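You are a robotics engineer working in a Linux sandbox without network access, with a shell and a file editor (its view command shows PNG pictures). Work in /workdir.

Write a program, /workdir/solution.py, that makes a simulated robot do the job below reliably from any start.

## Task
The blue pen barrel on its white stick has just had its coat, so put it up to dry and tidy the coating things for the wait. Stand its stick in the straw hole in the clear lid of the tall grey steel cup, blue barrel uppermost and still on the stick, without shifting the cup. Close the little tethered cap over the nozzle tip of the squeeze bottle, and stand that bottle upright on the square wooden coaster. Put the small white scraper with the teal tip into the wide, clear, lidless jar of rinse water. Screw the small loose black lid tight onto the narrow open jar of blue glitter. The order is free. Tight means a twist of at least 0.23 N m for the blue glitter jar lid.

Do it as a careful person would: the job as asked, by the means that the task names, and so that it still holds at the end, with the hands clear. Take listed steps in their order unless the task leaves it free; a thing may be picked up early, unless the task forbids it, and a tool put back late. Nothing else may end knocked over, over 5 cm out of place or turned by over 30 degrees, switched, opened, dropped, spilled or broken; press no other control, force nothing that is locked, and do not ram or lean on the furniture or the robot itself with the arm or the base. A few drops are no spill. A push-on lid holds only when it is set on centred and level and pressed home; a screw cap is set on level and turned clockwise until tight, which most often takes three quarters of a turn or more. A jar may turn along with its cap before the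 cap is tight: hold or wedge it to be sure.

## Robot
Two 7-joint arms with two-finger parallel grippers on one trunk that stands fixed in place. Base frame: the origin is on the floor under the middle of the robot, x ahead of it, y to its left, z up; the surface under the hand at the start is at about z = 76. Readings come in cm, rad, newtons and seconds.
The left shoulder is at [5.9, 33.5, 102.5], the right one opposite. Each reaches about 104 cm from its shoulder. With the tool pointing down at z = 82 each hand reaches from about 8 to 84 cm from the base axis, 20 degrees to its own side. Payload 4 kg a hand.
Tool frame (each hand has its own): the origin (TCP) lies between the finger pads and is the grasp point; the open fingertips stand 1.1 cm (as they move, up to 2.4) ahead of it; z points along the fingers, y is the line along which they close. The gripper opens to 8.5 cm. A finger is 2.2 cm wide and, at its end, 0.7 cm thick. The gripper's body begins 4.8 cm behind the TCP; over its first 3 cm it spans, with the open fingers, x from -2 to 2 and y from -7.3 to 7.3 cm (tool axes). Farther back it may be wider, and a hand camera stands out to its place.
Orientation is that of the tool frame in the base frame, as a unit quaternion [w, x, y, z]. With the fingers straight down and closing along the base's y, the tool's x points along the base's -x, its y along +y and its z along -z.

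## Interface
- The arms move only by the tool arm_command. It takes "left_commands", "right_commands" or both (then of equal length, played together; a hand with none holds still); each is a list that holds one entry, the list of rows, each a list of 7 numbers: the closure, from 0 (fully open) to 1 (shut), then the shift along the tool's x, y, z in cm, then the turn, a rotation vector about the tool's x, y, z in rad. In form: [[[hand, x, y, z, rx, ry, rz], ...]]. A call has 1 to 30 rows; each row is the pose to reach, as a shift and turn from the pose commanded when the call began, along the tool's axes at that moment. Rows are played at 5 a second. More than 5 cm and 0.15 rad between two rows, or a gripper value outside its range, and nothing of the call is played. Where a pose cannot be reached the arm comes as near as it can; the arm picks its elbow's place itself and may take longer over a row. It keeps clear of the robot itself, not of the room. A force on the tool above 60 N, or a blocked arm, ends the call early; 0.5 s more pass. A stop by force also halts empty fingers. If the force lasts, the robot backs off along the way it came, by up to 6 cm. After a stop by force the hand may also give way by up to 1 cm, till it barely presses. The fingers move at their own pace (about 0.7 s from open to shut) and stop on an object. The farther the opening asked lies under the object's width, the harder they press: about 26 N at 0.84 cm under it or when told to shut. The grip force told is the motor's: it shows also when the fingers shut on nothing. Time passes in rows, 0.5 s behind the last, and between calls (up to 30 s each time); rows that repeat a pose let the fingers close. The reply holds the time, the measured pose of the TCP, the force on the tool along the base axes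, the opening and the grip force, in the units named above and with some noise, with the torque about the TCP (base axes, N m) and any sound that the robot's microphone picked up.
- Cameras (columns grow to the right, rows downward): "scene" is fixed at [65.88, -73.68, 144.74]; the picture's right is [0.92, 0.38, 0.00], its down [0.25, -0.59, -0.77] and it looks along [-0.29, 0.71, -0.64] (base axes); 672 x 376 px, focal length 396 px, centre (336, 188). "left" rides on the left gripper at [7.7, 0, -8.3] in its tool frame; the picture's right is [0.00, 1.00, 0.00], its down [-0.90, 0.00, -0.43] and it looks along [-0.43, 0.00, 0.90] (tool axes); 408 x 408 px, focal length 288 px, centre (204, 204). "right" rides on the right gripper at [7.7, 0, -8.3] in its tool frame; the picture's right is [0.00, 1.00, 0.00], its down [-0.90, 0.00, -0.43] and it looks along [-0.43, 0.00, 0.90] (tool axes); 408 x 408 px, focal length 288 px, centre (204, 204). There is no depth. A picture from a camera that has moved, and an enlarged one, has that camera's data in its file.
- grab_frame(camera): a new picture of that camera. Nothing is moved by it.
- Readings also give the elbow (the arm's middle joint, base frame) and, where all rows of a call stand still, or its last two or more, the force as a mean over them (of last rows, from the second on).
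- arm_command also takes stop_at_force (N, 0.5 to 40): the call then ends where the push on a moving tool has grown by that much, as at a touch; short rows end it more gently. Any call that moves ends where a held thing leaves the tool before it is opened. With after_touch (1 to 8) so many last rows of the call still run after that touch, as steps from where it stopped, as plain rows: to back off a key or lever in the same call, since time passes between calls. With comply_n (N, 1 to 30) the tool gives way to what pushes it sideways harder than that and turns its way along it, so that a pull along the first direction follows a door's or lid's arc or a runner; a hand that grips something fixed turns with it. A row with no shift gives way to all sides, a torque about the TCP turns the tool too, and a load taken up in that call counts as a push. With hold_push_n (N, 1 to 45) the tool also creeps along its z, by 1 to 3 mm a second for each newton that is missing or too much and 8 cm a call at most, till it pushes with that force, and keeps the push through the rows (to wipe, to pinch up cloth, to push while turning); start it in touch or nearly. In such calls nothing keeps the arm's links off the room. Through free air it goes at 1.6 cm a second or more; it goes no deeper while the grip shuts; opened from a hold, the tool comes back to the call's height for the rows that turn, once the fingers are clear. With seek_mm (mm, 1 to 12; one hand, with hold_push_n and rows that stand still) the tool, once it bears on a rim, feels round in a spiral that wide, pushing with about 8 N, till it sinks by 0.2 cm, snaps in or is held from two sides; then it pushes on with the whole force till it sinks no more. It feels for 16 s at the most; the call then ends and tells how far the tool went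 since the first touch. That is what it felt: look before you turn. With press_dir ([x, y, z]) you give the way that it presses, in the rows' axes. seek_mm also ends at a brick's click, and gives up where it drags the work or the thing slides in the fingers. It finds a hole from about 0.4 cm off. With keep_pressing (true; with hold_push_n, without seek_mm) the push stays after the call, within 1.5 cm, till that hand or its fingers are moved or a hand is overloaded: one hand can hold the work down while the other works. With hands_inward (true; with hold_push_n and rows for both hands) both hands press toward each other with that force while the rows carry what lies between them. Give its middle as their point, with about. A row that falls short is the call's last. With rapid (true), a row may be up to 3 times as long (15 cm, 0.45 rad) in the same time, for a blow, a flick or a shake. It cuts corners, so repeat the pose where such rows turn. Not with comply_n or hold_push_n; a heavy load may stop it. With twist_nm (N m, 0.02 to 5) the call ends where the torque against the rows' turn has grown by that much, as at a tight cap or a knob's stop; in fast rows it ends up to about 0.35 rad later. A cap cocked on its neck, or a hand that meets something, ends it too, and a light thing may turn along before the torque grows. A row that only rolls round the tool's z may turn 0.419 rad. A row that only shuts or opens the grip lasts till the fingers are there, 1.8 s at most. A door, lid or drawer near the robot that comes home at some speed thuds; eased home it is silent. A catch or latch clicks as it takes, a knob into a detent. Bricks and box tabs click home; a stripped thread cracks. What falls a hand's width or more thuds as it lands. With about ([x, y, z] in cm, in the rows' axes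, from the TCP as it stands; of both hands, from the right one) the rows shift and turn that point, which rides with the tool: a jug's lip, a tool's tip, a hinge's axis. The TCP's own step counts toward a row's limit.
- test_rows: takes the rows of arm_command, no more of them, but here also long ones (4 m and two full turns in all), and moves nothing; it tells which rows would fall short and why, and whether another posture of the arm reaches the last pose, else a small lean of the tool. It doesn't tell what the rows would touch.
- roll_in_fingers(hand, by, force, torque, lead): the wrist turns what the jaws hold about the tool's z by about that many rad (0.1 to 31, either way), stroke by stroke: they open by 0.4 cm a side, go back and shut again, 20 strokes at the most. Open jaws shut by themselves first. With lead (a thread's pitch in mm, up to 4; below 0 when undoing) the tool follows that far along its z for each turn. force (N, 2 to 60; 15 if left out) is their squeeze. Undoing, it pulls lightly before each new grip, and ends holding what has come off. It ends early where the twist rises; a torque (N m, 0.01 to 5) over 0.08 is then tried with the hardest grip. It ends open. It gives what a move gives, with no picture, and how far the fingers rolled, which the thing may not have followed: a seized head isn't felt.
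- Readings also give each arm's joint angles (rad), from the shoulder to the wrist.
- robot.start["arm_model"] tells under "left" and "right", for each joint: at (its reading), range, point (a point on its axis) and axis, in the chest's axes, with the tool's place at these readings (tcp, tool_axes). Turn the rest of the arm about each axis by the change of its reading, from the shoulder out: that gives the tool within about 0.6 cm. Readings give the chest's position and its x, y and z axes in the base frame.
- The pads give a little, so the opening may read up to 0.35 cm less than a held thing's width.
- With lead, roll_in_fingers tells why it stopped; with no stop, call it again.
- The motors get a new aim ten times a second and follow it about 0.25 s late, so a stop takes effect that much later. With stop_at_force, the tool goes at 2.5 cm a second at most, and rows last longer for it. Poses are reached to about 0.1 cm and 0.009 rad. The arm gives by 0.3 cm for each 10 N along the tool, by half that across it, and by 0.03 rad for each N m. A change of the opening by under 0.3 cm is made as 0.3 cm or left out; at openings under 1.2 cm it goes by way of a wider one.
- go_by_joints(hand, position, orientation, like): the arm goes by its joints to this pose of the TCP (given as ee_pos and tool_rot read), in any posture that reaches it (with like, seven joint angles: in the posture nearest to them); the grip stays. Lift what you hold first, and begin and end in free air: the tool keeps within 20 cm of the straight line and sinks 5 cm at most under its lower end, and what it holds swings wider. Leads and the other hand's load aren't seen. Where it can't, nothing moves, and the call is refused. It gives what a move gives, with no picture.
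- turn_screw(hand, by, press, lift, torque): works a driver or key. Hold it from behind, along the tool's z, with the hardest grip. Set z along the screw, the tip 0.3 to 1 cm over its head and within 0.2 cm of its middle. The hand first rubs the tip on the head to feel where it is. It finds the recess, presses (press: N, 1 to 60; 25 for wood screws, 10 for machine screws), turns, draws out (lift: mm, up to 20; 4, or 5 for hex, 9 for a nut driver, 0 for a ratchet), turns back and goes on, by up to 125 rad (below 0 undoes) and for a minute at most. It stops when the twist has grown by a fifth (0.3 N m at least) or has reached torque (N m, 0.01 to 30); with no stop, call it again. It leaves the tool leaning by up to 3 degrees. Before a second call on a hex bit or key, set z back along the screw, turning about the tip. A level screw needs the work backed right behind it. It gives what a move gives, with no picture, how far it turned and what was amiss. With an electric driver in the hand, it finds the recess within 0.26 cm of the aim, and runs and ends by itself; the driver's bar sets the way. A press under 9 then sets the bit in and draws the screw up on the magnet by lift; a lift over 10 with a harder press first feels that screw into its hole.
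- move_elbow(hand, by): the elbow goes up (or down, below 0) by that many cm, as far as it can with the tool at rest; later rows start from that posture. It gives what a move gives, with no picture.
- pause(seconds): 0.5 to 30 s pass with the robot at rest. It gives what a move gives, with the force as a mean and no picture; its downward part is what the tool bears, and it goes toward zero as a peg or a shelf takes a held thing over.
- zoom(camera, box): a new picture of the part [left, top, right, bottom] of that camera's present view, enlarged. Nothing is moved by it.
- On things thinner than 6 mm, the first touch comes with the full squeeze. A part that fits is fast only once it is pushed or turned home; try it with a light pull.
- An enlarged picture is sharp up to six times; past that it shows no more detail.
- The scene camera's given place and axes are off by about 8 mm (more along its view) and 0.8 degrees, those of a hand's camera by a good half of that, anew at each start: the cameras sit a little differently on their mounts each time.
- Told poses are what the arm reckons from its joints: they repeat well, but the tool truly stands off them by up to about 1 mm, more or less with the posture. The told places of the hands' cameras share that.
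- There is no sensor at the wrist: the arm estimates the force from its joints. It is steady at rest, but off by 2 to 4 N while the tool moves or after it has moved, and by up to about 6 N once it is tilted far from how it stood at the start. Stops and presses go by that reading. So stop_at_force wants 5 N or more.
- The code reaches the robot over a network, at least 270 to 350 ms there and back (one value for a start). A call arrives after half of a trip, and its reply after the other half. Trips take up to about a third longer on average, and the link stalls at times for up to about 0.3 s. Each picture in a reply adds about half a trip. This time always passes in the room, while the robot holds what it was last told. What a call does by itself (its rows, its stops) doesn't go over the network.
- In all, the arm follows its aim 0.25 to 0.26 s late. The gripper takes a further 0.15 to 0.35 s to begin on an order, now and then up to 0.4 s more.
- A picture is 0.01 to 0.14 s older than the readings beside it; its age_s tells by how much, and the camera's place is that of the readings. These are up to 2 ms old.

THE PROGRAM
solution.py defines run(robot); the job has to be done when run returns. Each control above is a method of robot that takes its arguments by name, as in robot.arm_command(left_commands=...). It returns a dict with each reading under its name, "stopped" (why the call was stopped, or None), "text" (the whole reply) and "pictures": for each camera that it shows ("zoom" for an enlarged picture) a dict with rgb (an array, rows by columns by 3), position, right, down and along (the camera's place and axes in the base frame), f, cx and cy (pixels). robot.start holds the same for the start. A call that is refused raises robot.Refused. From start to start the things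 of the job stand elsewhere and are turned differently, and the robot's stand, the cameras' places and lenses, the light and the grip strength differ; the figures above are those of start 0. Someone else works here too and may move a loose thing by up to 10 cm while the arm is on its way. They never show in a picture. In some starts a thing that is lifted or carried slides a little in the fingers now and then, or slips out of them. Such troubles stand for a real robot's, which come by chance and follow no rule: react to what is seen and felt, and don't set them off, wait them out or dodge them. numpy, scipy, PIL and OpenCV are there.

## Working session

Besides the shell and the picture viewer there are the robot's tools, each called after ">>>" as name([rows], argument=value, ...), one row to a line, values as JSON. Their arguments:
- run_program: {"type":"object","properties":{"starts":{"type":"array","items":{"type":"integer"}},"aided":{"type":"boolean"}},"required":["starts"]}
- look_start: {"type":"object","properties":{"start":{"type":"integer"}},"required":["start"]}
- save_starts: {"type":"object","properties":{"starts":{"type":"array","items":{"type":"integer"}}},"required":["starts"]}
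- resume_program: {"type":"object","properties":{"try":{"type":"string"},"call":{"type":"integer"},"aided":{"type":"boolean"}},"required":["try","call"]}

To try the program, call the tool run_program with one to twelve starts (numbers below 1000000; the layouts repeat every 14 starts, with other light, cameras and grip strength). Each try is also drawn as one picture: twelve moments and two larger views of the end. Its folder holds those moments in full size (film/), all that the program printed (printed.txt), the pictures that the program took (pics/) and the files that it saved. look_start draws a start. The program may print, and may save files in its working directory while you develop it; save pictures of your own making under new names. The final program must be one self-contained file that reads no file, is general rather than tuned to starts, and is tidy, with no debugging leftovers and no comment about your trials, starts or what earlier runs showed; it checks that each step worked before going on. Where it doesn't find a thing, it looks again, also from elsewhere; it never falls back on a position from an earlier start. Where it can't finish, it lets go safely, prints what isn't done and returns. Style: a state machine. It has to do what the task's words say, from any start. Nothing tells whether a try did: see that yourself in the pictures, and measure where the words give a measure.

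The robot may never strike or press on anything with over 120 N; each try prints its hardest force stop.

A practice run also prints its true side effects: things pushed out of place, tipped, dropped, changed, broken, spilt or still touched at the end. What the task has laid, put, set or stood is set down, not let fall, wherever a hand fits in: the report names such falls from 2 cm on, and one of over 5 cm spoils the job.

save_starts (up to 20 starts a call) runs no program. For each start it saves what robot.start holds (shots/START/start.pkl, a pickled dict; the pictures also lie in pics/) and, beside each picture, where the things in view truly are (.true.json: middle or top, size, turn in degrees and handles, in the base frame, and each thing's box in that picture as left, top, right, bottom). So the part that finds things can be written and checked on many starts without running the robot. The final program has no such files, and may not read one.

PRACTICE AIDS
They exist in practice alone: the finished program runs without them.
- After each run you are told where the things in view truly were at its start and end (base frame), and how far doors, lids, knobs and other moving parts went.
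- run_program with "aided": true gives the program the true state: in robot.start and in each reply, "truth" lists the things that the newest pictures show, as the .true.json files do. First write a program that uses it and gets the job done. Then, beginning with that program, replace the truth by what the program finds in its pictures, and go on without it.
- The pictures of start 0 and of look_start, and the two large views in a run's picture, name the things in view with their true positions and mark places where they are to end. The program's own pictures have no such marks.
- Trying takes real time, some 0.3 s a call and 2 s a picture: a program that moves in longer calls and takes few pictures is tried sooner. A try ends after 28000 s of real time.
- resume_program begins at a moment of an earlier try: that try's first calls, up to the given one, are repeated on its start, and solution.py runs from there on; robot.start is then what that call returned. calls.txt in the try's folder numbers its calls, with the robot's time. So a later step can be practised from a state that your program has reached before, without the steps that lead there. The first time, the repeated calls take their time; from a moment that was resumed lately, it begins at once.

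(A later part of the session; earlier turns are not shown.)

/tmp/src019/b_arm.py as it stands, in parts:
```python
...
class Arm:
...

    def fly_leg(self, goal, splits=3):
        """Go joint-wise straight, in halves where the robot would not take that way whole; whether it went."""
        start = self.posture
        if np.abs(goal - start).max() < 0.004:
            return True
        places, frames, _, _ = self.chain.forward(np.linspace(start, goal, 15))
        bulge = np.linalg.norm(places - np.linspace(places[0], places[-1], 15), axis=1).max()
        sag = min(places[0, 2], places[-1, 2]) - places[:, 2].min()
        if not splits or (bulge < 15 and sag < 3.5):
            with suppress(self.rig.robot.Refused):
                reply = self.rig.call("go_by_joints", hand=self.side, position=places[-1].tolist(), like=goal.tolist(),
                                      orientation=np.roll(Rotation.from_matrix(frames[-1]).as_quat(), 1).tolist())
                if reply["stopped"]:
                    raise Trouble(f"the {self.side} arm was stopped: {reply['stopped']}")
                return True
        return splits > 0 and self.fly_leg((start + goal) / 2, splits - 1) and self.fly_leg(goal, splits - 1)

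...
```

```bash
cd /workdir; python3 - <<'E'
def sub(f, a, b):
    s = open(f).read()
    assert s.count(a) == 1, (f, a, s.count(a))
    open(f, "w").write(s.replace(a, b))
B = "src/b_arm.py"
sub(B, '''    def fly_leg(self, goal, splits=3):
        """Go joint-wise straight, in halves where the robot would not take that way whole; whether it went."""''',
'''    def fly_leg(self, goal, splits=4):
        """Go joint-wise straight; whether it went. A wide bow goes in halves, as the robot may not keep to it whole."""''')
sub(B, "(bulge < 15 and sag < 3.5)", "(bow < 6 and sag < 1)")
sub(B, "bulge = np.linalg", "bow = np.linalg")
E
cat src/*.py > solution.py; awk 'length>120 {print FILENAME": "FNR": "length}' solution.py
(timeout 550 python3 dev/mockfull.py 0 1 2 3 4 5 6 > /tmp/m1.txt 2>&1 &  timeout 550 python3 dev/mockfull.py 7 8 9 10 11 12 13 > /tmp/m2.txt 2>&1; wait); cat /tmp/m1.txt /tmp/m2.txt | grep -c "^Done"; grep -iE "trouble|NOT DONE|Error|Traceback" /tmp/m1.txt /tmp/m2.txt | head; grep -h clock /tmp/m1.txt /tmp/m2.txt | tr '\n' ';'
python3 - <<'E'
import cv2, glob, numpy as np
ims=[]
for n in (55,56,57,58,59,60,61,62,64,65,66):
    f=sorted(glob.glob(f'/workdir/runs/019_start{n}/film/*.png'))[-1]
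    im=cv2.imread(f)[70:376,230:590]; im=(255*(im/255)**.7).astype(np.uint8); cv2.putText(im,str(n),(4,16),0,.6,(0,255,255),2); ims.append(im)
ims.append(0*ims[0])
cv2.imwrite('/workdir/view/a.png',np.vstack([np.hstack(ims[i:i+4]) for i in (0,4,8)]))
E
```

```text
70
clock 546.3 calls 256 pics 67;clock 612.1 calls 282 pics 74;clock 519.7 calls 249 pics 67;clock 594.1 calls 280 pics 74;clock 510.7 calls 245 pics 67;clock 525.9 calls 247 pics 67;clock 561.9 calls 268 pics 70;clock 522.8 calls 257 pics 67;clock 532.0 calls 252 pics 67;clock 599.5 calls 285 pics 74;clock 502.4 calls 245 pics 67;clock 581.8 calls 281 pics 74;clock 510.6 calls 248 pics 67;clock 565.6 calls 270 pics 74;
```

View /workdir/view/a.png

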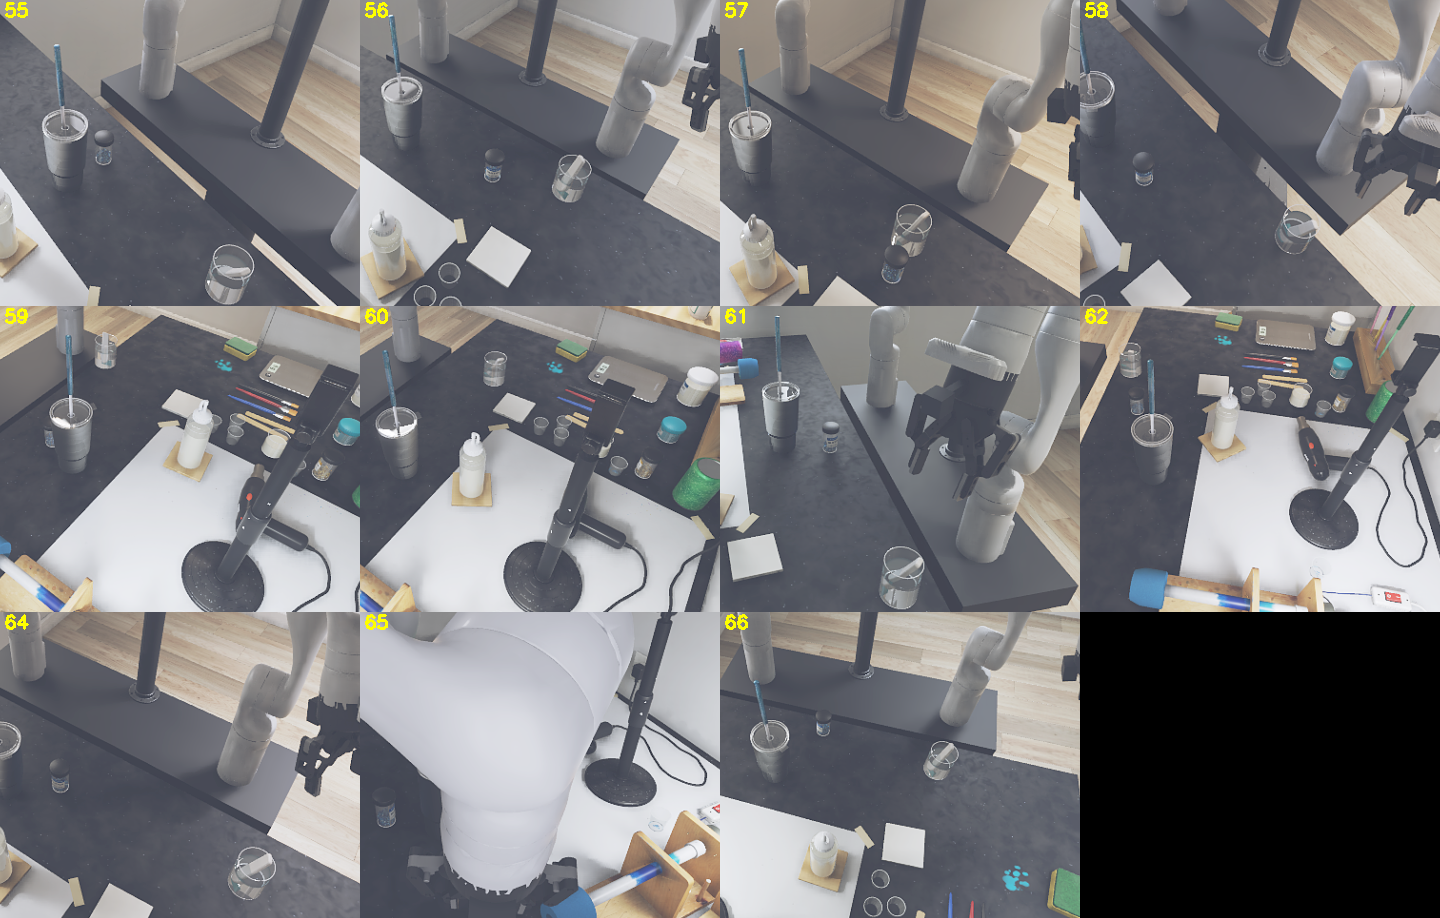

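>>> run_program(starts=[63,67,68,69,70,71,72,73,74,75,76,77], aided=false)

```text
start 63: the program ran to its end; ended at 626 s after 258 calls; force stops 0; side effects: none; picture: runs/029_start63/film.png
truly, at the start (base frame, cm): bottle tip cap middle [66.4, -2.8, 94.4], turned to 72.0 degrees (shut 0.0, open 100.0); squeeze bottle middle [64.0, -4.1, 84.2], turned -136.0 degrees; wooden coaster middle [59.8, 12.8, 76.5], turned 97.0 degrees; silicone scraper middle [26.9, 7.0, 76.5], turned 72.0 degrees; rinse water jar middle [25.1, 25.8, 80.5], turned -61.0 degrees; blue glitter jar middle [34.7, 8.9, 79.7], turned -140.0 degrees; pen stick middle [55.0, -28.2, 76.7], turned 127.0 degrees; drying cup straw hole top [43.0, -10.0, 83.9], turned -90.0 degrees; clear cup lid middle [43.0, -9.6, 93.2], turned -90.0 degrees; crumpled paper scrap middle [44.3, -12.9, 88.7], turned -26.0 degrees; crumpled paper scrap middle [41.8, -13.0, 88.6], turned -119.0 degrees; crumpled paper scrap middle [39.9, -11.0, 89.0], turned -7.0 degrees; crumpled paper scrap middle [40.2, -8.9, 89.0], turned -51.0 degrees; crumpled paper scrap middle [41.8, -7.4, 89.1], turned 116.0 degrees; crumpled paper scrap middle [44.3, -7.1, 88.7], turned -142.0 degrees; crumpled paper scrap middle [43.1, -13.2, 87.3], turned 100.0 degrees
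truly, at the end (base frame, cm): bottle tip cap middle [60.0, 13.0, 96.2], turned to -0.0 degrees (shut 0.0, open 100.0); squeeze bottle middle [59.8, 12.7, 85.0], turned -116.0 degrees; wooden coaster middle [59.8, 12.8, 76.5], turned 97.0 degrees; silicone scraper middle [25.4, 26.3, 81.3], turned -57.0 degrees; rinse water jar middle [25.1, 25.8, 80.5], turned -61.0 degrees; blue glitter jar middle [34.6, 8.8, 79.7], turned -149.0 degrees; pen stick middle [43.0, -9.9, 93.3], turned -149.0 degrees; tumbler middle [57.0, -56.9, 85.8], turned -83.0 degrees; left turner arm middle [55.2, -42.1, 85.8], turned to 0.0 degrees (shut 0.0, open 360.0); top-coated pen barrel middle [43.1, -9.9, 106.3], turned -149.0 degrees; right turner arm middle [64.9, -55.9, 85.8], turned to -0.0 degrees (shut 0.0, open 360.0)
truly, parts that move: bottle tip cap turns from 0 (shut) to 100 (open) degrees: 72 at the start, 0 to 72 on the way, -0 at the end; left turner arm turns from 0 (shut) to 360 (open) degrees: 0 at the start, 0 to 0 on the way, 0 at the end; right turner arm turns from 0 (shut) to 360 (open) degrees: -0 at the start, -0 to -0 on the way, -0 at the end; stand pole slides from 0 (shut) to 130 (open) mm: 0.1 at the start, 0.1 to 0.1 on the way, 0.1 at the end; stand twist clutch turns from 0 (shut) to 90 (open) degrees: 0 at the start, 0 to 0 on the way, 0 at the end; phone holder turns from 0 (shut) to 80 (open) degrees: 0 at the start, 0 to 0 on the way, 0 at the end; phone holder jaw slides from 0 (shut) to 28 (open) mm: -0 at the start, -0 to -0 on the way, -0 at the end; heat gun button slides from 0 (shut) to 2 (open) mm: -0 at the start, -0 to -0 on the way, -0 at the end
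Done: put the scraper into the jar of rinse water
Done: screw the black lid tight onto the glitter jar
Done: close the tip cap of the squeeze bottle
Done: stand the squeeze bottle on the coaster
Done: stand the pen's stick in the straw hole of the cup

start 67: the program ran to its end; ended at 700 s after 291 calls; force stops 0; side effects: none; picture: runs/029_start67/film.png
truly, at the start (base frame, cm): bottle tip cap middle [69.2, 1.7, 94.4], turned to 72.0 degrees (shut 0.0, open 100.0); squeeze bottle middle [71.9, 2.0, 84.2], turned 20.0 degrees; wooden coaster middle [60.0, 7.8, 76.5], turned -100.0 degrees; silicone scraper middle [28.0, 12.5, 76.5], turned -75.0 degrees; rinse water jar middle [35.8, 54.0, 80.5], turned -178.0 degrees; blue glitter jar middle [32.6, -0.1, 79.7], turned 4.0 degrees; pen stick middle [55.0, -23.2, 76.7], turned 127.0 degrees; drying cup straw hole top [43.0, -5.0, 83.9], turned -90.0 degrees; clear cup lid middle [43.0, -4.6, 93.2], turned -90.0 degrees; crumpled paper scrap middle [39.9, -6.0, 89.0], turned -7.0 degrees; crumpled paper scrap middle [40.2, -3.9, 89.0], turned -51.0 degrees; crumpled paper scrap middle [41.8, -8.0, 88.6], turned -119.0 degrees; crumpled paper scrap middle [41.8, -2.4, 89.1], turned 116.0 degrees; crumpled paper scrap middle [44.3, -7.9, 88.7], turned -26.0 degrees; crumpled paper scrap middle [44.3, -2.1, 88.7], turned -142.0 degrees; crumpled paper scrap middle [40.8, -2.7, 87.7], turned -168.0 degrees
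truly, at the end (base frame, cm): bottle tip cap middle [59.8, 7.9, 96.2], turned to -0.0 degrees (shut 0.0, open 100.0); squeeze bottle middle [60.1, 7.9, 85.0], turned 5.0 degrees; wooden coaster middle [60.0, 7.8, 76.5], turned -100.0 degrees; silicone scraper middle [36.5, 52.9, 81.2], turned 80.0 degrees; rinse water jar middle [35.9, 53.8, 80.5], turned -179.0 degrees; blue glitter jar middle [32.6, 0.3, 79.7], turned 0.0 degrees; pen stick middle [43.2, -5.2, 93.3], turned -160.0 degrees; tumbler middle [57.0, -51.9, 85.8], turned -83.0 degrees; left turner arm middle [55.2, -37.1, 85.8], turned to 0.0 degrees (shut 0.0, open 360.0); right turner arm middle [64.9, -50.9, 85.8], turned to -0.0 degrees (shut 0.0, open 360.0)
truly, parts that move: bottle tip cap turns from 0 (shut) to 100 (open) degrees: 72 at the start, -0 to 72 on the way, -0 at the end; left turner arm turns from 0 (shut) to 360 (open) degrees: 0 at the start, 0 to 0 on the way, 0 at the end; right turner arm turns from 0 (shut) to 360 (open) degrees: -0 at the start, -0 to -0 on the way, -0 at the end; stand pole slides from 0 (shut) to 130 (open) mm: 0.1 at the start, 0.1 to 0.1 on the way, 0.1 at the end; stand twist clutch turns from 0 (shut) to 90 (open) degrees: 0 at the start, 0 to 0 on the way, 0 at the end; scale tare button slides from 0 (shut) to 2 (open) mm: -0 at the start, -0 to -0 on the way, -0 at the end; phone holder turns from 0 (shut) to 80 (open) degrees: 0 at the start, 0 to 0 on the way, 0 at the end; phone holder jaw slides from 0 (shut) to 28 (open) mm: -0 at the start, -0 to -0 on the way, -0 at the end
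Done: put the scraper into the jar of rinse water
Done: screw the black lid tight onto the glitter jar
Done: close the tip cap of the squeeze bottle
Done: stand the squeeze bottle on the coaster
Done: stand the pen's stick in the straw hole of the cup

start 68: the program ran to its end; ended at 594 s after 254 calls; force stops 0; side effects: none; picture: runs/029_start68/film.png
truly, at the start (base frame, cm): bottle tip cap middle [73.4, 11.5, 94.4], turned to 72.0 degrees (shut 0.0, open 100.0); squeeze bottle middle [72.1, 13.9, 84.2], turned 132.0 degrees; wooden coaster middle [59.7, 4.3, 76.5], turned -159.0 degrees; silicone scraper middle [30.2, -2.8, 76.5], turned 168.0 degrees; rinse water jar middle [43.5, 6.2, 80.5], turned 159.0 degrees; blue glitter jar middle [33.2, 11.3, 79.7], turned 177.0 degrees; pen stick middle [55.0, -28.2, 76.7], turned 127.0 degrees; clear cup lid middle [43.0, -9.6, 93.2], turned -90.0 degrees; crumpled paper scrap middle [44.3, -12.9, 88.7], turned -26.0 degrees; crumpled paper scrap middle [41.8, -12.9, 88.6], turned -119.0 degrees; crumpled paper scrap middle [39.9, -11.0, 89.0], turned -7.0 degrees; crumpled paper scrap middle [40.2, -8.9, 89.0], turned -51.0 degrees; crumpled paper scrap middle [41.8, -7.4, 89.1], turned 116.0 degrees; crumpled paper scrap middle [43.1, -13.2, 87.3], turned 100.0 degrees; crumpled paper scrap middle [40.6, -12.0, 87.6], turned -124.0 degrees; crumpled paper scrap middle [45.2, -12.2, 87.2], turned 175.0 degrees
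truly, at the end (base frame, cm): bottle tip cap middle [59.9, 3.9, 96.2], turned to -0.0 degrees (shut 0.0, open 100.0); squeeze bottle middle [59.8, 4.2, 85.0], turned 132.0 degrees; wooden coaster middle [59.7, 4.3, 76.5], turned -159.0 degrees; silicone scraper middle [43.1, 6.4, 81.1], turned -127.0 degrees; rinse water jar middle [43.5, 6.2, 80.5], turned 159.0 degrees; blue glitter jar middle [33.2, 11.1, 79.7], turned 175.0 degrees; pen stick middle [43.0, -10.0, 93.3], turned -150.0 degrees; tumbler middle [57.0, -56.9, 85.8], turned -83.0 degrees; left turner arm middle [55.2, -42.0, 85.8], turned to 0.0 degrees (shut 0.0, open 360.0); top-coated pen barrel middle [43.0, -10.1, 106.3], turned -150.0 degrees; right turner arm middle [64.9, -55.9, 85.8], turned to -0.0 degrees (shut 0.0, open 360.0)
truly, parts that move: bottle tip cap turns from 0 (shut) to 100 (open) degrees: 72 at the start, 0 to 72 on the way, -0 at the end; left turner arm turns from 0 (shut) to 360 (open) degrees: 0 at the start, 0 to 0 on the way, 0 at the end; right turner arm turns from 0 (shut) to 360 (open) degrees: -0 at the start, -0 to -0 on the way, -0 at the end; stand pole slides from 0 (shut) to 130 (open) mm: 0.1 at the start, 0.1 to 0.1 on the way, 0.1 at the end; phone holder turns from 0 (shut) to 80 (open) degrees: 0 at the start, 0 to 0 on the way, 0 at the end; stand twist clutch turns from 0 (shut) to 90 (open) degrees: 0 at the start, 0 to 0 on the way, 0 at the end; phone holder jaw slides from 0 (shut) to 28 (open) mm: -0 at the start, -0 to -0 on the way, -0 at the end; heat gun button slides from 0 (shut) to 2 (open) mm: -0 at the start, -0 to -0 on the way, -0 at the end
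Done: put the scraper into the jar of rinse water
Done: screw the black lid tight onto the glitter jar
Done: close the tip cap of the squeeze bottle
Done: stand the squeeze bottle on the coaster
Done: stand the pen's stick in the straw hole of the cup

start 69: the program ran to its end; ended at 685 s after 289 calls; force stops 0; side effects: none; picture: runs/029_start69/film.png
truly, at the start (base frame, cm): bottle tip cap middle [79.3, 4.2, 94.4], turned to 72.0 degrees (shut 0.0, open 100.0); squeeze bottle middle [76.9, 5.5, 84.2], turned 166.0 degrees; wooden coaster middle [68.7, -6.4, 76.5], turned 15.0 degrees; silicone scraper middle [50.9, 1.3, 76.5], turned 34.0 degrees; rinse water jar middle [37.4, 25.1, 80.5], turned 92.0 degrees; blue glitter jar middle [36.8, -16.6, 79.7], turned 9.0 degrees; pen stick middle [60.0, -33.2, 76.7], turned 127.0 degrees; drying cup straw hole top [48.0, -15.0, 83.9], turned -90.0 degrees; clear cup lid middle [48.0, -14.6, 93.2], turned -90.0 degrees; crumpled paper scrap middle [44.9, -16.0, 89.0], turned -7.0 degrees; crumpled paper scrap middle [45.2, -13.9, 89.0], turned -51.0 degrees; crumpled paper scrap middle [46.8, -18.0, 88.6], turned -119.0 degrees; crumpled paper scrap middle [49.3, -17.9, 88.7], turned -26.0 degrees; crumpled paper scrap middle [46.8, -12.4, 89.1], turned 116.0 degrees; crumpled paper scrap middle [48.1, -18.2, 87.3], turned 100.0 degrees; crumpled paper scrap middle [49.3, -12.1, 88.7], turned -142.0 degrees
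truly, at the end (base frame, cm): bottle tip cap middle [69.1, -6.7, 96.2], turned to -0.0 degrees (shut 0.0, open 100.0); squeeze bottle middle [68.9, -6.4, 85.0], turned 145.0 degrees; wooden coaster middle [68.7, -6.4, 76.5], turned 15.0 degrees; silicone scraper middle [37.8, 25.0, 81.3], turned -104.0 degrees; rinse water jar middle [37.4, 25.1, 80.5], turned 92.0 degrees; blue glitter jar middle [36.9, -16.1, 79.7], turned -1.0 degrees; pen stick middle [48.0, -15.3, 93.3], turned -162.0 degrees; top-coated pen barrel middle [48.0, -15.7, 106.3], turned -162.0 degrees; left turner arm middle [60.2, -47.1, 85.8], turned to 0.0 degrees (shut 0.0, open 360.0); tumbler middle [62.0, -61.9, 85.8], turned -83.0 degrees; crumpled paper scrap middle [46.8, -17.9, 88.6], turned -122.0 degrees; crumpled paper scrap middle [44.9, -16.1, 89.1], turned -4.0 degrees; clear cup lid middle [48.0, -14.6, 93.2], turned -90.0 degrees; crumpled paper scrap middle [49.2, -18.0, 88.6], turned -26.0 degrees; crumpled paper scrap middle [48.1, -18.2, 87.2], turned 109.0 degrees; blue glitter jar lid middle [36.9, -16.1, 83.1], turned -92.0 degrees
truly, parts that move: bottle tip cap turns from 0 (shut) to 100 (open) degrees: 72 at the start, -0 to 72 on the way, -0 at the end; left turner arm turns from 0 (shut) to 360 (open) degrees: 0 at the start, 0 to 0 on the way, 0 at the end; heat gun button slides from 0 (shut) to 2 (open) mm: -0 at the start, -0 to -0 on the way, -0 at the end; stand pole slides from 0 (shut) to 130 (open) mm: 0.1 at the start, 0.1 to 0.1 on the way, 0.1 at the end; stand twist clutch turns from 0 (shut) to 90 (open) degrees: 0 at the start, 0 to 0 on the way, 0 at the end; phone holder turns from 0 (shut) to 80 (open) degrees: 0 at the start, 0 to 0 on the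 way, 0 at the end; phone holder jaw slides from 0 (shut) to 28 (open) mm: -0 at the start, -0 to -0 on the way, -0 at the end
Done: put the scraper into the jar of rinse water
Done: screw the black lid tight onto the glitter jar
Done: close the tip cap of the squeeze bottle
Done: stand the squeeze bottle on the coaster
Done: stand the pen's stick in the straw hole of the cup

start 70: the program ran to its end; ended at 747 s after 307 calls; force stops 0; side effects: none; picture: runs/029_start70/film.png
truly, at the start (base frame, cm): bottle tip cap middle [60.4, -3.1, 94.4], turned to 72.0 degrees (shut 0.0, open 100.0); squeeze bottle middle [59.0, -5.4, 84.2], turned -107.0 degrees; wooden coaster middle [70.9, 13.1, 76.5], turned 70.0 degrees; silicone scraper middle [24.2, -12.6, 76.5], turned 53.0 degrees; rinse water jar middle [29.5, 31.0, 80.5], turned -160.0 degrees; blue glitter jar middle [37.7, 14.6, 79.7], turned 123.0 degrees; pen stick middle [55.0, -28.2, 76.7], turned 127.0 degrees; drying cup straw hole top [43.0, -10.0, 83.9], turned -90.0 degrees; clear cup lid middle [43.0, -9.6, 93.2], turned -90.0 degrees; crumpled paper scrap middle [44.3, -12.9, 88.7], turned -26.0 degrees; crumpled paper scrap middle [41.8, -13.0, 88.6], turned -119.0 degrees; crumpled paper scrap middle [39.9, -11.0, 89.0], turned -7.0 degrees; crumpled paper scrap middle [40.2, -8.9, 89.0], turned -51.0 degrees; crumpled paper scrap middle [41.8, -7.4, 89.1], turned 116.0 degrees; crumpled paper scrap middle [43.1, -13.2, 87.3], turned 100.0 degrees; crumpled paper scrap middle [40.5, -12.0, 87.6], turned -124.0 degrees
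truly, at the end (base frame, cm): bottle tip cap middle [71.0, 13.4, 96.2], turned to -0.0 degrees (shut 0.0, open 100.0); squeeze bottle middle [70.8, 13.1, 85.0], turned -106.0 degrees; wooden coaster middle [70.9, 13.1, 76.5], turned 70.0 degrees; silicone scraper middle [29.0, 30.9, 81.4], turned 72.0 degrees; rinse water jar middle [29.5, 31.0, 80.5], turned -160.0 degrees; blue glitter jar middle [37.8, 14.6, 79.7], turned 122.0 degrees; pen stick middle [43.0, -10.0, 93.3], turned -150.0 degrees; tumbler middle [57.0, -56.9, 85.8], turned -83.0 degrees; left turner arm middle [55.2, -42.1, 85.8], turned to 0.0 degrees (shut 0.0, open 360.0); top-coated pen barrel middle [43.1, -10.2, 106.3], turned -150.0 degrees; right turner arm middle [64.9, -55.9, 85.8], turned to -0.0 degrees (shut 0.0, open 360.0)
truly, parts that move: bottle tip cap turns from 0 (shut) to 100 (open) degrees: 72 at the start, 0 to 72 on the way, -0 at the end; left turner arm turns from 0 (shut) to 360 (open) degrees: 0 at the start, 0 to 0 on the way, 0 at the end; right turner arm turns from 0 (shut) to 360 (open) degrees: -0 at the start, -0 to -0 on the way, -0 at the end; stand pole slides from 0 (shut) to 130 (open) mm: 0.1 at the start, 0.1 to 0.1 on the way, 0.1 at the end; stand twist clutch turns from 0 (shut) to 90 (open) degrees: 0 at the start, 0 to 0 on the way, 0 at the end; phone holder turns from 0 (shut) to 80 (open) degrees: 0 at the start, 0 to 0 on the way, 0 at the end; heat gun button slides from 0 (shut) to 2 (open) mm: -0 at the start, -0 to -0 on the way, -0 at the end; phone holder jaw slides from 0 (shut) to 28 (open) mm: -0 at the start, -0 to -0 on the way, -0 at the end
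Trouble in 'pick' (put the scraper into the jar of rinse water): the left hand fell short: stopped in row 6 (left hand): the held thing left the tool; the commanded pose is now the measured one
Done: put the scraper into the jar of rinse water
Done: screw the black lid tight onto the glitter jar
Done: close the tip cap of the squeeze bottle
Done: stand the squeeze bottle on the coaster
Done: stand the pen's stick in the straw hole of the cup

start 71: the program ran to its end; ended at 703 s after 296 calls; force stops 0; side effects: none; picture: runs/029_start71/film.png
truly, at the start (base frame, cm): bottle tip cap middle [60.6, -9.3, 94.4], turned to 72.0 degrees (shut 0.0, open 100.0); squeeze bottle middle [58.4, -7.7, 84.2], turned 158.0 degrees; wooden coaster middle [60.3, 11.5, 76.5], turned -13.0 degrees; silicone scraper middle [27.7, 15.1, 76.5], turned -177.0 degrees; rinse water jar middle [32.9, 29.1, 80.5], turned 158.0 degrees; blue glitter jar middle [41.8, 31.4, 79.7], turned -148.0 degrees; pen stick middle [55.0, -28.2, 76.7], turned 127.0 degrees; tumbler middle [57.0, -56.9, 85.8], turned -83.0 degrees; left turner arm middle [55.2, -42.1, 85.8], turned to 0.0 degrees (shut 0.0, open 360.0); right turner arm middle [64.9, -55.9, 85.8], turned to -0.0 degrees (shut 0.0, open 360.0); blue glitter jar lid middle [44.0, 20.0, 76.6], turned -90.0 degrees; clear cup lid middle [43.0, -9.6, 93.2], turned -90.0 degrees; crumpled paper scrap middle [41.8, -7.4, 89.1], turned 116.0 degrees; tile coaster middle [54.5, 28.5, 76.4], turned -86.0 degrees; crumpled paper scrap middle [40.2, -8.9, 89.0], turned -51.0 degrees; nozzle cap middle [58.4, -7.7, 93.5], turned 158.0 degrees
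truly, at the end (base frame, cm): bottle tip cap middle [60.9, 11.3, 96.2], turned to -0.0 degrees (shut 0.0, open 100.0); squeeze bottle middle [60.5, 11.3, 85.0], turned -162.0 degrees; wooden coaster middle [60.3, 11.5, 76.5], turned -13.0 degrees; silicone scraper middle [33.1, 29.2, 81.3], turned -83.0 degrees; rinse water jar middle [32.8, 29.0, 80.5], turned 156.0 degrees; blue glitter jar middle [41.7, 30.9, 79.7], turned -149.0 degrees; pen stick middle [42.9, -9.9, 93.3], turned -150.0 degrees; blue glitter jar lid middle [41.7, 30.9, 83.1], turned -23.0 degrees; tumbler middle [57.0, -56.9, 85.8], turned -83.0 degrees; left turner arm middle [55.2, -42.1, 85.8], turned to 0.0 degrees (shut 0.0, open 360.0); top-coated pen barrel middle [42.9, -10.0, 106.3], turned -150.0 degrees; right turner arm middle [64.9, -55.9, 85.8], turned to -0.0 degrees (shut 0.0, open 360.0)
truly, parts that move: bottle tip cap turns from 0 (shut) to 100 (open) degrees: 72 at the start, -0 to 72 on the way, -0 at the end; left turner arm turns from 0 (shut) to 360 (open) degrees: 0 at the start, 0 to 0 on the way, 0 at the end; right turner arm turns from 0 (shut) to 360 (open) degrees: -0 at the start, -0 to -0 on the way, -0 at the end; stand pole slides from 0 (shut) to 130 (open) mm: 0.1 at the start, 0.1 to 0.1 on the way, 0.1 at the end; scale tare button slides from 0 (shut) to 2 (open) mm: -0 at the start, -0 to -0 on the way, -0 at the end; phone holder turns from 0 (shut) to 80 (open) degrees: 0 at the start, 0 to 0 on the way, 0 at the end; heat gun button slides from 0 (shut) to 2 (open) mm: -0 at the start, -0 to -0 on the way, -0 at the end
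Done: put the scraper into the jar of rinse water
Done: screw the black lid tight onto the glitter jar
Done: close the tip cap of the squeeze bottle
Done: stand the squeeze bottle on the coaster
Done: stand the pen's stick in the straw hole of the cup

start 72: the program ran to its end; ended at 784 s after 328 calls; force stops 0; side effects: none; picture: runs/029_start72/film.png
truly, at the start (base frame, cm): bottle tip cap middle [63.8, -0.1, 94.4], turned to 72.0 degrees (shut 0.0, open 100.0); squeeze bottle middle [65.3, -2.4, 84.2], turned -43.0 degrees; wooden coaster middle [69.4, 16.0, 76.5], turned 76.0 degrees; silicone scraper middle [34.5, -8.3, 76.5], turned 80.0 degrees; rinse water jar middle [29.3, 41.1, 80.5], turned 136.0 degrees; blue glitter jar middle [46.1, 10.9, 79.7], turned 143.0 degrees; pen stick middle [60.0, -23.2, 76.7], turned 127.0 degrees; clear cup lid middle [48.0, -4.6, 93.2], turned -90.0 degrees; crumpled paper scrap middle [44.9, -6.0, 89.0], turned -7.0 degrees; crumpled paper scrap middle [49.3, -7.9, 88.7], turned -26.0 degrees; crumpled paper scrap middle [45.2, -3.9, 89.0], turned -51.0 degrees; crumpled paper scrap middle [46.8, -2.4, 89.1], turned 116.0 degrees; crumpled paper scrap middle [45.8, -2.7, 87.7], turned -168.0 degrees; crumpled paper scrap middle [49.3, -2.1, 88.7], turned -142.0 degrees; crumpled paper scrap middle [51.0, -5.9, 86.2], turned 179.0 degrees; crumpled paper scrap middle [47.8, -1.8, 87.6], turned 100.0 degrees
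truly, at the end (base frame, cm): bottle tip cap middle [69.1, 16.2, 96.2], turned to -0.0 degrees (shut 0.0, open 100.0); squeeze bottle middle [69.4, 16.1, 85.0], turned -4.0 degrees; wooden coaster middle [69.4, 16.0, 76.5], turned 76.0 degrees; silicone scraper middle [29.4, 41.4, 81.3], turned -36.0 degrees; rinse water jar middle [29.3, 41.1, 80.5], turned 136.0 degrees; blue glitter jar middle [46.5, 10.6, 79.7], turned 143.0 degrees; pen stick middle [48.2, -5.2, 93.3], turned -171.0 degrees; tumbler middle [62.0, -51.9, 85.8], turned -83.0 degrees; left turner arm middle [60.2, -37.1, 85.8], turned to 0.0 degrees (shut 0.0, open 360.0)
truly, parts that move: bottle tip cap turns from 0 (shut) to 100 (open) degrees: 72 at the start, 0 to 72 on the way, -0 at the end; left turner arm turns from 0 (shut) to 360 (open) degrees: 0 at the start, 0 to 0 on the way, 0 at the end; stand pole slides from 0 (shut) to 130 (open) mm: 0.1 at the start, 0.1 to 0.1 on the way, 0.1 at the end; phone holder turns from 0 (shut) to 80 (open) degrees: 0 at the start, 0 to 0 on the way, 0 at the end; heat gun button slides from 0 (shut) to 2 (open) mm: -0 at the start, -0 to -0 on the way, -0 at the end
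Trouble in 'carry' (put the scraper into the jar of rinse water): the right arm was stopped: stopped (right hand): the held thing left the tool; the commanded pose is now the measured one
Done: put the scraper into the jar of rinse water
Done: screw the black lid tight onto the glitter jar
Done: close the tip cap of the squeeze bottle
Done: stand the squeeze bottle on the coaster
Done: stand the pen's stick in the straw hole of the cup

start 73: the program ran to its end; ended at 704 s after 278 calls; force stops 0; side effects: none; picture: runs/029_start73/film.png
truly, at the start (base frame, cm): bottle tip cap middle [67.6, -11.7, 94.4], turned to 72.0 degrees (shut 0.0, open 100.0); squeeze bottle middle [69.8, -10.1, 84.2], turned 49.0 degrees; wooden coaster middle [66.1, 9.1, 76.5], turned 97.0 degrees; silicone scraper middle [31.3, 8.0, 76.5], turned 26.0 degrees; rinse water jar middle [22.7, 31.3, 80.5], turned 179.0 degrees; blue glitter jar middle [34.3, -9.8, 79.7], turned -91.0 degrees; pen stick middle [55.0, -28.2, 76.7], turned 127.0 degrees; drying cup straw hole top [43.0, -10.0, 83.9], turned -90.0 degrees; clear cup lid middle [43.0, -9.6, 93.2], turned -90.0 degrees; crumpled paper scrap middle [41.8, -13.0, 88.6], turned -119.0 degrees; crumpled paper scrap middle [44.3, -12.9, 88.7], turned -26.0 degrees; crumpled paper scrap middle [39.9, -11.0, 89.0], turned -7.0 degrees; crumpled paper scrap middle [40.2, -8.9, 89.0], turned -51.0 degrees; crumpled paper scrap middle [41.8, -7.4, 89.1], turned 116.0 degrees; crumpled paper scrap middle [45.2, -12.3, 87.2], turned 175.0 degrees; crumpled paper scrap middle [44.3, -7.1, 88.7], turned -142.0 degrees
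truly, at the end (base frame, cm): bottle tip cap middle [66.0, 8.8, 96.2], turned to -0.0 degrees (shut 0.0, open 100.0); squeeze bottle middle [66.3, 9.0, 85.0], turned 49.0 degrees; wooden coaster middle [66.1, 9.1, 76.5], turned 97.0 degrees; silicone scraper middle [22.8, 31.5, 81.3], turned -33.0 degrees; rinse water jar middle [22.7, 31.3, 80.5], turned 179.0 degrees; blue glitter jar middle [33.9, -7.7, 79.7], turned -95.0 degrees; pen stick middle [43.1, -9.9, 93.3], turned -151.0 degrees; tumbler middle [57.0, -56.9, 85.8], turned -83.0 degrees; left turner arm middle [55.2, -42.1, 85.8], turned to 0.0 degrees (shut 0.0, open 360.0); top-coated pen barrel middle [43.1, -10.1, 106.3], turned -151.0 degrees; right turner arm middle [64.9, -55.9, 85.8], turned to -0.0 degrees (shut 0.0, open 360.0)
truly, parts that move: bottle tip cap turns from 0 (shut) to 100 (open) degrees: 72 at the start, 0 to 72 on the way, -0 at the end; left turner arm turns from 0 (shut) to 360 (open) degrees: 0 at the start, 0 to 0 on the way, 0 at the end; right turner arm turns from 0 (shut) to 360 (open) degrees: -0 at the start, -0 to -0 on the way, -0 at the end; stand twist clutch turns from 0 (shut) to 90 (open) degrees: 0 at the start, 0 to 0 on the way, 0 at the end; stand pole slides from 0 (shut) to 130 (open) mm: 0.1 at the start, 0.1 to 0.1 on the way, 0.1 at the end; phone holder turns from 0 (shut) to 80 (open) degrees: 0 at the start, 0 to 0 on the way, 0 at the end; heat gun button slides from 0 (shut) to 2 (open) mm: -0 at the start, -0 to -0 on the way, -0 at the end
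Done: put the scraper into the jar of rinse water
Done: screw the black lid tight onto the glitter jar
Done: close the tip cap of the squeeze bottle
Done: stand the squeeze bottle on the coaster
Done: stand the pen's stick in the straw hole of the cup

start 74: the program ran to its end; ended at 611 s after 249 calls; force stops 0; side effects: none; picture: runs/029_start74/film.png
truly, at the start (base frame, cm): bottle tip cap middle [75.2, 15.5, 94.4], turned to 72.0 degrees (shut 0.0, open 100.0); squeeze bottle middle [74.0, 13.1, 84.2], turned -103.0 degrees; wooden coaster middle [61.5, -4.9, 76.5], turned 125.0 degrees; silicone scraper middle [44.7, 10.7, 76.5], turned 18.0 degrees; rinse water jar middle [41.5, 37.0, 80.5], turned 159.0 degrees; blue glitter jar middle [30.6, 0.9, 79.7], turned -167.0 degrees; pen stick middle [55.0, -28.2, 76.7], turned 127.0 degrees; drying cup straw hole top [43.0, -10.0, 83.9], turned -90.0 degrees; clear cup lid middle [43.0, -9.6, 93.2], turned -90.0 degrees; crumpled paper scrap middle [40.2, -8.9, 89.0], turned -51.0 degrees; crumpled paper scrap middle [41.8, -7.4, 89.1], turned 116.0 degrees; crumpled paper scrap middle [39.9, -11.0, 89.0], turned -7.0 degrees; crumpled paper scrap middle [44.3, -7.1, 88.7], turned -142.0 degrees; crumpled paper scrap middle [41.8, -13.0, 88.6], turned -119.0 degrees; crumpled paper scrap middle [44.3, -12.9, 88.7], turned -26.0 degrees; crumpled paper scrap middle [42.8, -6.8, 87.6], turned 100.0 degrees
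truly, at the end (base frame, cm): bottle tip cap middle [61.9, -4.7, 96.2], turned to -0.0 degrees (shut 0.0, open 100.0); squeeze bottle middle [61.6, -4.9, 85.0], turned -144.0 degrees; wooden coaster middle [61.5, -4.9, 76.5], turned 125.0 degrees; silicone scraper middle [41.7, 37.1, 81.3], turned -76.0 degrees; rinse water jar middle [41.5, 37.0, 80.5], turned 159.0 degrees; blue glitter jar middle [30.6, 0.9, 79.7], turned -171.0 degrees; pen stick middle [43.2, -10.1, 93.3], turned -149.0 degrees; tumbler middle [57.0, -56.9, 85.8], turned -83.0 degrees; left turner arm middle [55.2, -42.1, 85.8], turned to 0.0 degrees (shut 0.0, open 360.0); top-coated pen barrel middle [43.3, -10.2, 106.3], turned -149.0 degrees; right turner arm middle [64.9, -55.9, 85.8], turned to -0.0 degrees (shut 0.0, open 360.0)
truly, parts that move: bottle tip cap turns from 0 (shut) to 100 (open) degrees: 72 at the start, -0 to 72 on the way, -0 at the end; left turner arm turns from 0 (shut) to 360 (open) degrees: 0 at the start, 0 to 0 on the way, 0 at the end; right turner arm turns from 0 (shut) to 360 (open) degrees: -0 at the start, -0 to -0 on the way, -0 at the end; stand twist clutch turns from 0 (shut) to 90 (open) degrees: 0 at the start, 0 to 0 on the way, 0 at the end; stand pole slides from 0 (shut) to 130 (open) mm: 0.1 at the start, 0.1 to 0.1 on the way, 0.1 at the end; heat gun button slides from 0 (shut) to 2 (open) mm: -0 at the start, -0 to -0 on the way, -0 at the end; phone holder turns from 0 (shut) to 80 (open) degrees: 0 at the start, 0 to 0 on the way, 0 at the end
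Done: put the scraper into the jar of rinse water
Done: screw the black lid tight onto the glitter jar
Done: close the tip cap of the squeeze bottle
Done: stand the squeeze bottle on the coaster
Done: stand the pen's stick in the straw hole of the cup

start 75: the program ran to its end; ended at 859 s after 345 calls; force stops 0; side effects: none; picture: runs/029_start75/film.png
truly, at the start (base frame, cm): bottle tip cap middle [65.1, -5.4, 94.4], turned to 72.0 degrees (shut 0.0, open 100.0); squeeze bottle middle [63.6, -7.7, 84.2], turned -110.0 degrees; wooden coaster middle [63.9, 12.1, 76.5], turned -21.0 degrees; silicone scraper middle [42.2, 10.3, 76.5], turned 78.0 degrees; rinse water jar middle [28.2, 42.2, 80.5], turned -27.0 degrees; blue glitter jar middle [30.2, -6.2, 79.7], turned -164.0 degrees; pen stick middle [55.0, -28.2, 76.7], turned 127.0 degrees; clear cup lid middle [43.0, -9.6, 93.2], turned -90.0 degrees; crumpled paper scrap middle [44.3, -12.9, 88.7], turned -26.0 degrees; crumpled paper scrap middle [41.8, -13.0, 88.6], turned -119.0 degrees; crumpled paper scrap middle [39.9, -11.0, 89.0], turned -7.0 degrees; crumpled paper scrap middle [40.2, -8.9, 89.0], turned -51.0 degrees; crumpled paper scrap middle [41.8, -7.4, 89.1], turned 116.0 degrees; crumpled paper scrap middle [44.3, -7.1, 88.7], turned -142.0 degrees; crumpled paper scrap middle [43.1, -13.2, 87.3], turned 100.0 degrees; crumpled paper scrap middle [40.5, -12.0, 87.6], turned -124.0 degrees
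truly, at the end (base frame, cm): bottle tip cap middle [64.0, 12.4, 96.2], turned to -0.0 degrees (shut 0.0, open 100.0); squeeze bottle middle [63.9, 12.0, 85.0], turned -89.0 degrees; wooden coaster middle [63.9, 12.1, 76.5], turned -21.0 degrees; silicone scraper middle [28.4, 42.4, 81.3], turned -39.0 degrees; rinse water jar middle [28.2, 42.2, 80.5], turned -27.0 degrees; blue glitter jar middle [30.2, -6.3, 79.7], turned -164.0 degrees; pen stick middle [43.1, -10.3, 93.3], turned -150.0 degrees; tumbler middle [57.0, -56.9, 85.8], turned -83.0 degrees; left turner arm middle [55.2, -42.1, 85.8], turned to 0.0 degrees (shut 0.0, open 360.0); top-coated pen barrel middle [43.2, -10.7, 106.3], turned -150.0 degrees; right turner arm middle [64.9, -55.9, 85.8], turned to -0.0 degrees (shut 0.0, open 360.0)
truly, parts that move: bottle tip cap turns from 0 (shut) to 100 (open) degrees: 72 at the start, -0 to 72 on the way, -0 at the end; left turner arm turns from 0 (shut) to 360 (open) degrees: 0 at the start, 0 to 0 on the way, 0 at the end; right turner arm turns from 0 (shut) to 360 (open) degrees: -0 at the start, -0 to -0 on the way, -0 at the end; scale tare button slides from 0 (shut) to 2 (open) mm: -0 at the start, -0 to -0 on the way, -0 at the end; phone holder turns from 0 (shut) to 80 (open) degrees: 0 at the start, 0 to 0 on the way, 0 at the end; stand pole slides from 0 (shut) to 130 (open) mm: 0.1 at the start, 0.1 to 0.1 on the way, 0.1 at the end; phone holder jaw slides from 0 (shut) to 28 (open) mm: -0 at the start, -0 to -0 on the way, -0 at the end; stand twist clutch turns from 0 (shut) to 90 (open) degrees: 0 at the start, 0 to 0 on the way, 0 at the end
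Trouble in 'carry' (screw the black lid tight onto the glitter jar): the left arm was stopped: stopped (left hand): the held thing left the tool; the commanded pose is now the measured one
Trouble in 'find' (screw the black lid tight onto the glitter jar): what looked like the lid is something else
Trouble in 'find' (screw the black lid tight onto the glitter jar): what looked like the lid is something else
Trouble in 'find' (screw the black lid tight onto the glitter jar): the black lid is not to be seen
Trouble in 'find' (screw the black lid tight onto the glitter jar): the black lid is not to be seen
Done: put the scraper into the jar of rinse water
NOT DONE: screw the black lid tight onto the glitter jar
Done: close the tip cap of the squeeze bottle
Done: stand the squeeze bottle on the coaster
Done: stand the pen's stick in the straw hole of the cup

start 76: the program ran to its end; ended at 827 s after 314 calls; force stops 0; side effects: none; picture: runs/029_start76/film.png
truly, at the start (base frame, cm): bottle tip cap middle [78.2, 9.6, 94.4], turned to 72.0 degrees (shut 0.0, open 100.0); squeeze bottle middle [78.2, 12.3, 84.2], turned 105.0 degrees; wooden coaster middle [64.8, 4.1, 76.5], turned 40.0 degrees; silicone scraper middle [38.8, 1.7, 76.5], turned 124.0 degrees; rinse water jar middle [30.9, 30.6, 80.5], turned -142.0 degrees; blue glitter jar middle [37.9, 12.1, 79.7], turned -122.0 degrees; pen stick middle [60.0, -28.2, 76.7], turned 127.0 degrees; drying cup straw hole top [48.0, -10.0, 83.9], turned -90.0 degrees; clear cup lid middle [48.0, -9.6, 93.2], turned -90.0 degrees; crumpled paper scrap middle [44.9, -11.0, 89.0], turned -7.0 degrees; crumpled paper scrap middle [45.2, -8.9, 89.0], turned -51.0 degrees; crumpled paper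 scrap middle [46.8, -13.0, 88.6], turned -119.0 degrees; crumpled paper scrap middle [49.3, -12.9, 88.7], turned -26.0 degrees; crumpled paper scrap middle [46.8, -7.4, 89.1], turned 116.0 degrees; crumpled paper scrap middle [49.3, -7.1, 88.7], turned -142.0 degrees; crumpled paper scrap middle [48.1, -13.2, 87.3], turned 100.0 degrees
truly, at the end (base frame, cm): bottle tip cap middle [64.9, 3.8, 96.2], turned to -0.0 degrees (shut 0.0, open 100.0); squeeze bottle middle [64.9, 4.1, 85.0], turned 104.0 degrees; wooden coaster middle [64.8, 4.1, 76.5], turned 40.0 degrees; silicone scraper middle [30.7, 30.5, 81.3], turned 101.0 degrees; rinse water jar middle [30.9, 30.6, 80.5], turned -142.0 degrees; blue glitter jar middle [37.9, 12.1, 79.7], turned -122.0 degrees; pen stick middle [48.2, -10.2, 93.3], turned -160.0 degrees; tumbler middle [62.0, -56.9, 85.8], turned -83.0 degrees; left turner arm middle [60.2, -42.1, 85.8], turned to 0.0 degrees (shut 0.0, open 360.0); top-coated pen barrel middle [48.7, -10.7, 106.3], turned -160.0 degrees
truly, parts that move: bottle tip cap turns from 0 (shut) to 100 (open) degrees: 72 at the start, 0 to 72 on the way, -0 at the end; left turner arm turns from 0 (shut) to 360 (open) degrees: 0 at the start, 0 to 0 on the way, 0 at the end; heat gun button slides from 0 (shut) to 2 (open) mm: -0 at the start, -0 to -0 on the way, -0 at the end; stand twist clutch turns from 0 (shut) to 90 (open) degrees: 0 at the start, 0 to 0 on the way, 0 at the end; stand pole slides from 0 (shut) to 130 (open) mm: 0.1 at the start, 0.1 to 0.1 on the way, 0.1 at the end; phone holder turns from 0 (shut) to 80 (open) degrees: 0 at the start, 0 to 0 on the way, 0 at the end; right turner arm turns from 0 (shut) to 360 (open) degrees: -0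 at the start, -0 to -0 on the way, -0 at the end
Trouble in 'pick' (put the scraper into the jar of rinse water): the left hand fell short: stopped in row 5 (left hand): the held thing left the tool; the commanded pose is now the measured one
Done: put the scraper into the jar of rinse water
Done: screw the black lid tight onto the glitter jar
Done: close the tip cap of the squeeze bottle
Done: stand the squeeze bottle on the coaster
Done: stand the pen's stick in the straw hole of the cup

start 77: the program ran to its end; ended at 653 s after 256 calls; force stops 0; side effects: none; picture: runs/029_start77/film.png
truly, at the start (base frame, cm): bottle tip cap middle [66.4, -2.8, 94.4], turned to 72.0 degrees (shut 0.0, open 100.0); squeeze bottle middle [64.0, -4.1, 84.2], turned -136.0 degrees; wooden coaster middle [59.8, 12.8, 76.5], turned 97.0 degrees; silicone scraper middle [26.9, 7.0, 76.5], turned 72.0 degrees; rinse water jar middle [25.1, 25.8, 80.5], turned -61.0 degrees; blue glitter jar middle [34.7, 8.9, 79.7], turned -140.0 degrees; pen stick middle [55.0, -28.2, 76.7], turned 127.0 degrees; clear cup lid middle [43.0, -9.6, 93.2], turned -90.0 degrees; crumpled paper scrap middle [44.3, -12.9, 88.7], turned -26.0 degrees; crumpled paper scrap middle [39.9, -11.0, 89.0], turned -7.0 degrees; crumpled paper scrap middle [41.8, -13.0, 88.6], turned -119.0 degrees; crumpled paper scrap middle [41.8, -7.4, 89.1], turned 116.0 degrees; crumpled paper scrap middle [40.2, -8.9, 89.0], turned -51.0 degrees; crumpled paper scrap middle [44.3, -7.1, 88.7], turned -142.0 degrees; crumpled paper scrap middle [40.5, -12.0, 87.6], turned -124.0 degrees; crumpled paper scrap middle [43.1, -13.2, 87.3], turned 100.0 degrees
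truly, at the end (base frame, cm): bottle tip cap middle [60.2, 13.1, 96.2], turned to -0.0 degrees (shut 0.0, open 100.0); squeeze bottle middle [59.9, 12.8, 85.0], turned -116.0 degrees; wooden coaster middle [59.8, 12.8, 76.5], turned 97.0 degrees; silicone scraper middle [24.8, 25.8, 81.3], turned 61.0 degrees; rinse water jar middle [25.1, 25.8, 80.5], turned -61.0 degrees; blue glitter jar middle [34.8, 8.9, 79.7], turned -143.0 degrees; pen stick middle [43.0, -10.3, 93.3], turned 180.0 degrees; tumbler middle [57.0, -56.9, 85.8], turned -83.0 degrees; left turner arm middle [55.2, -42.1, 85.8], turned to 0.0 degrees (shut 0.0, open 360.0); top-coated pen barrel middle [42.8, -10.8, 106.3], turned 180.0 degrees; right turner arm middle [64.9, -55.9, 85.8], turned to -0.0 degrees (shut 0.0, open 360.0)
truly, parts that move: bottle tip cap turns from 0 (shut) to 100 (open) degrees: 72 at the start, 0 to 72 on the way, -0 at the end; left turner arm turns from 0 (shut) to 360 (open) degrees: 0 at the start, 0 to 0 on the way, 0 at the end; stand pole slides from 0 (shut) to 130 (open) mm: 0.1 at the start, 0.1 to 0.1 on the way, 0.1 at the end; stand twist clutch turns from 0 (shut) to 90 (open) degrees: 0 at the start, 0 to 0 on the way, 0 at the end; phone holder turns from 0 (shut) to 80 (open) degrees: 0 at the start, 0 to 0 on the way, 0 at the end; phone holder jaw slides from 0 (shut) to 28 (open) mm: -0 at the start, -0 to -0 on the way, -0 at the end; heat gun button slides from 0 (shut) to 2 (open) mm: -0 at the start, -0 to -0 on the way, -0 at the end; scale tare button slides from 0 (shut) to 2 (open) mm: -0 at the start, -0 to -0 on the way, -0 at the end
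Done: put the scraper into the jar of rinse water
Done: screw the black lid tight onto the glitter jar
Done: close the tip cap of the squeeze bottle
Done: stand the squeeze bottle on the coaster
Done: stand the pen's stick in the straw hole of the cup
```

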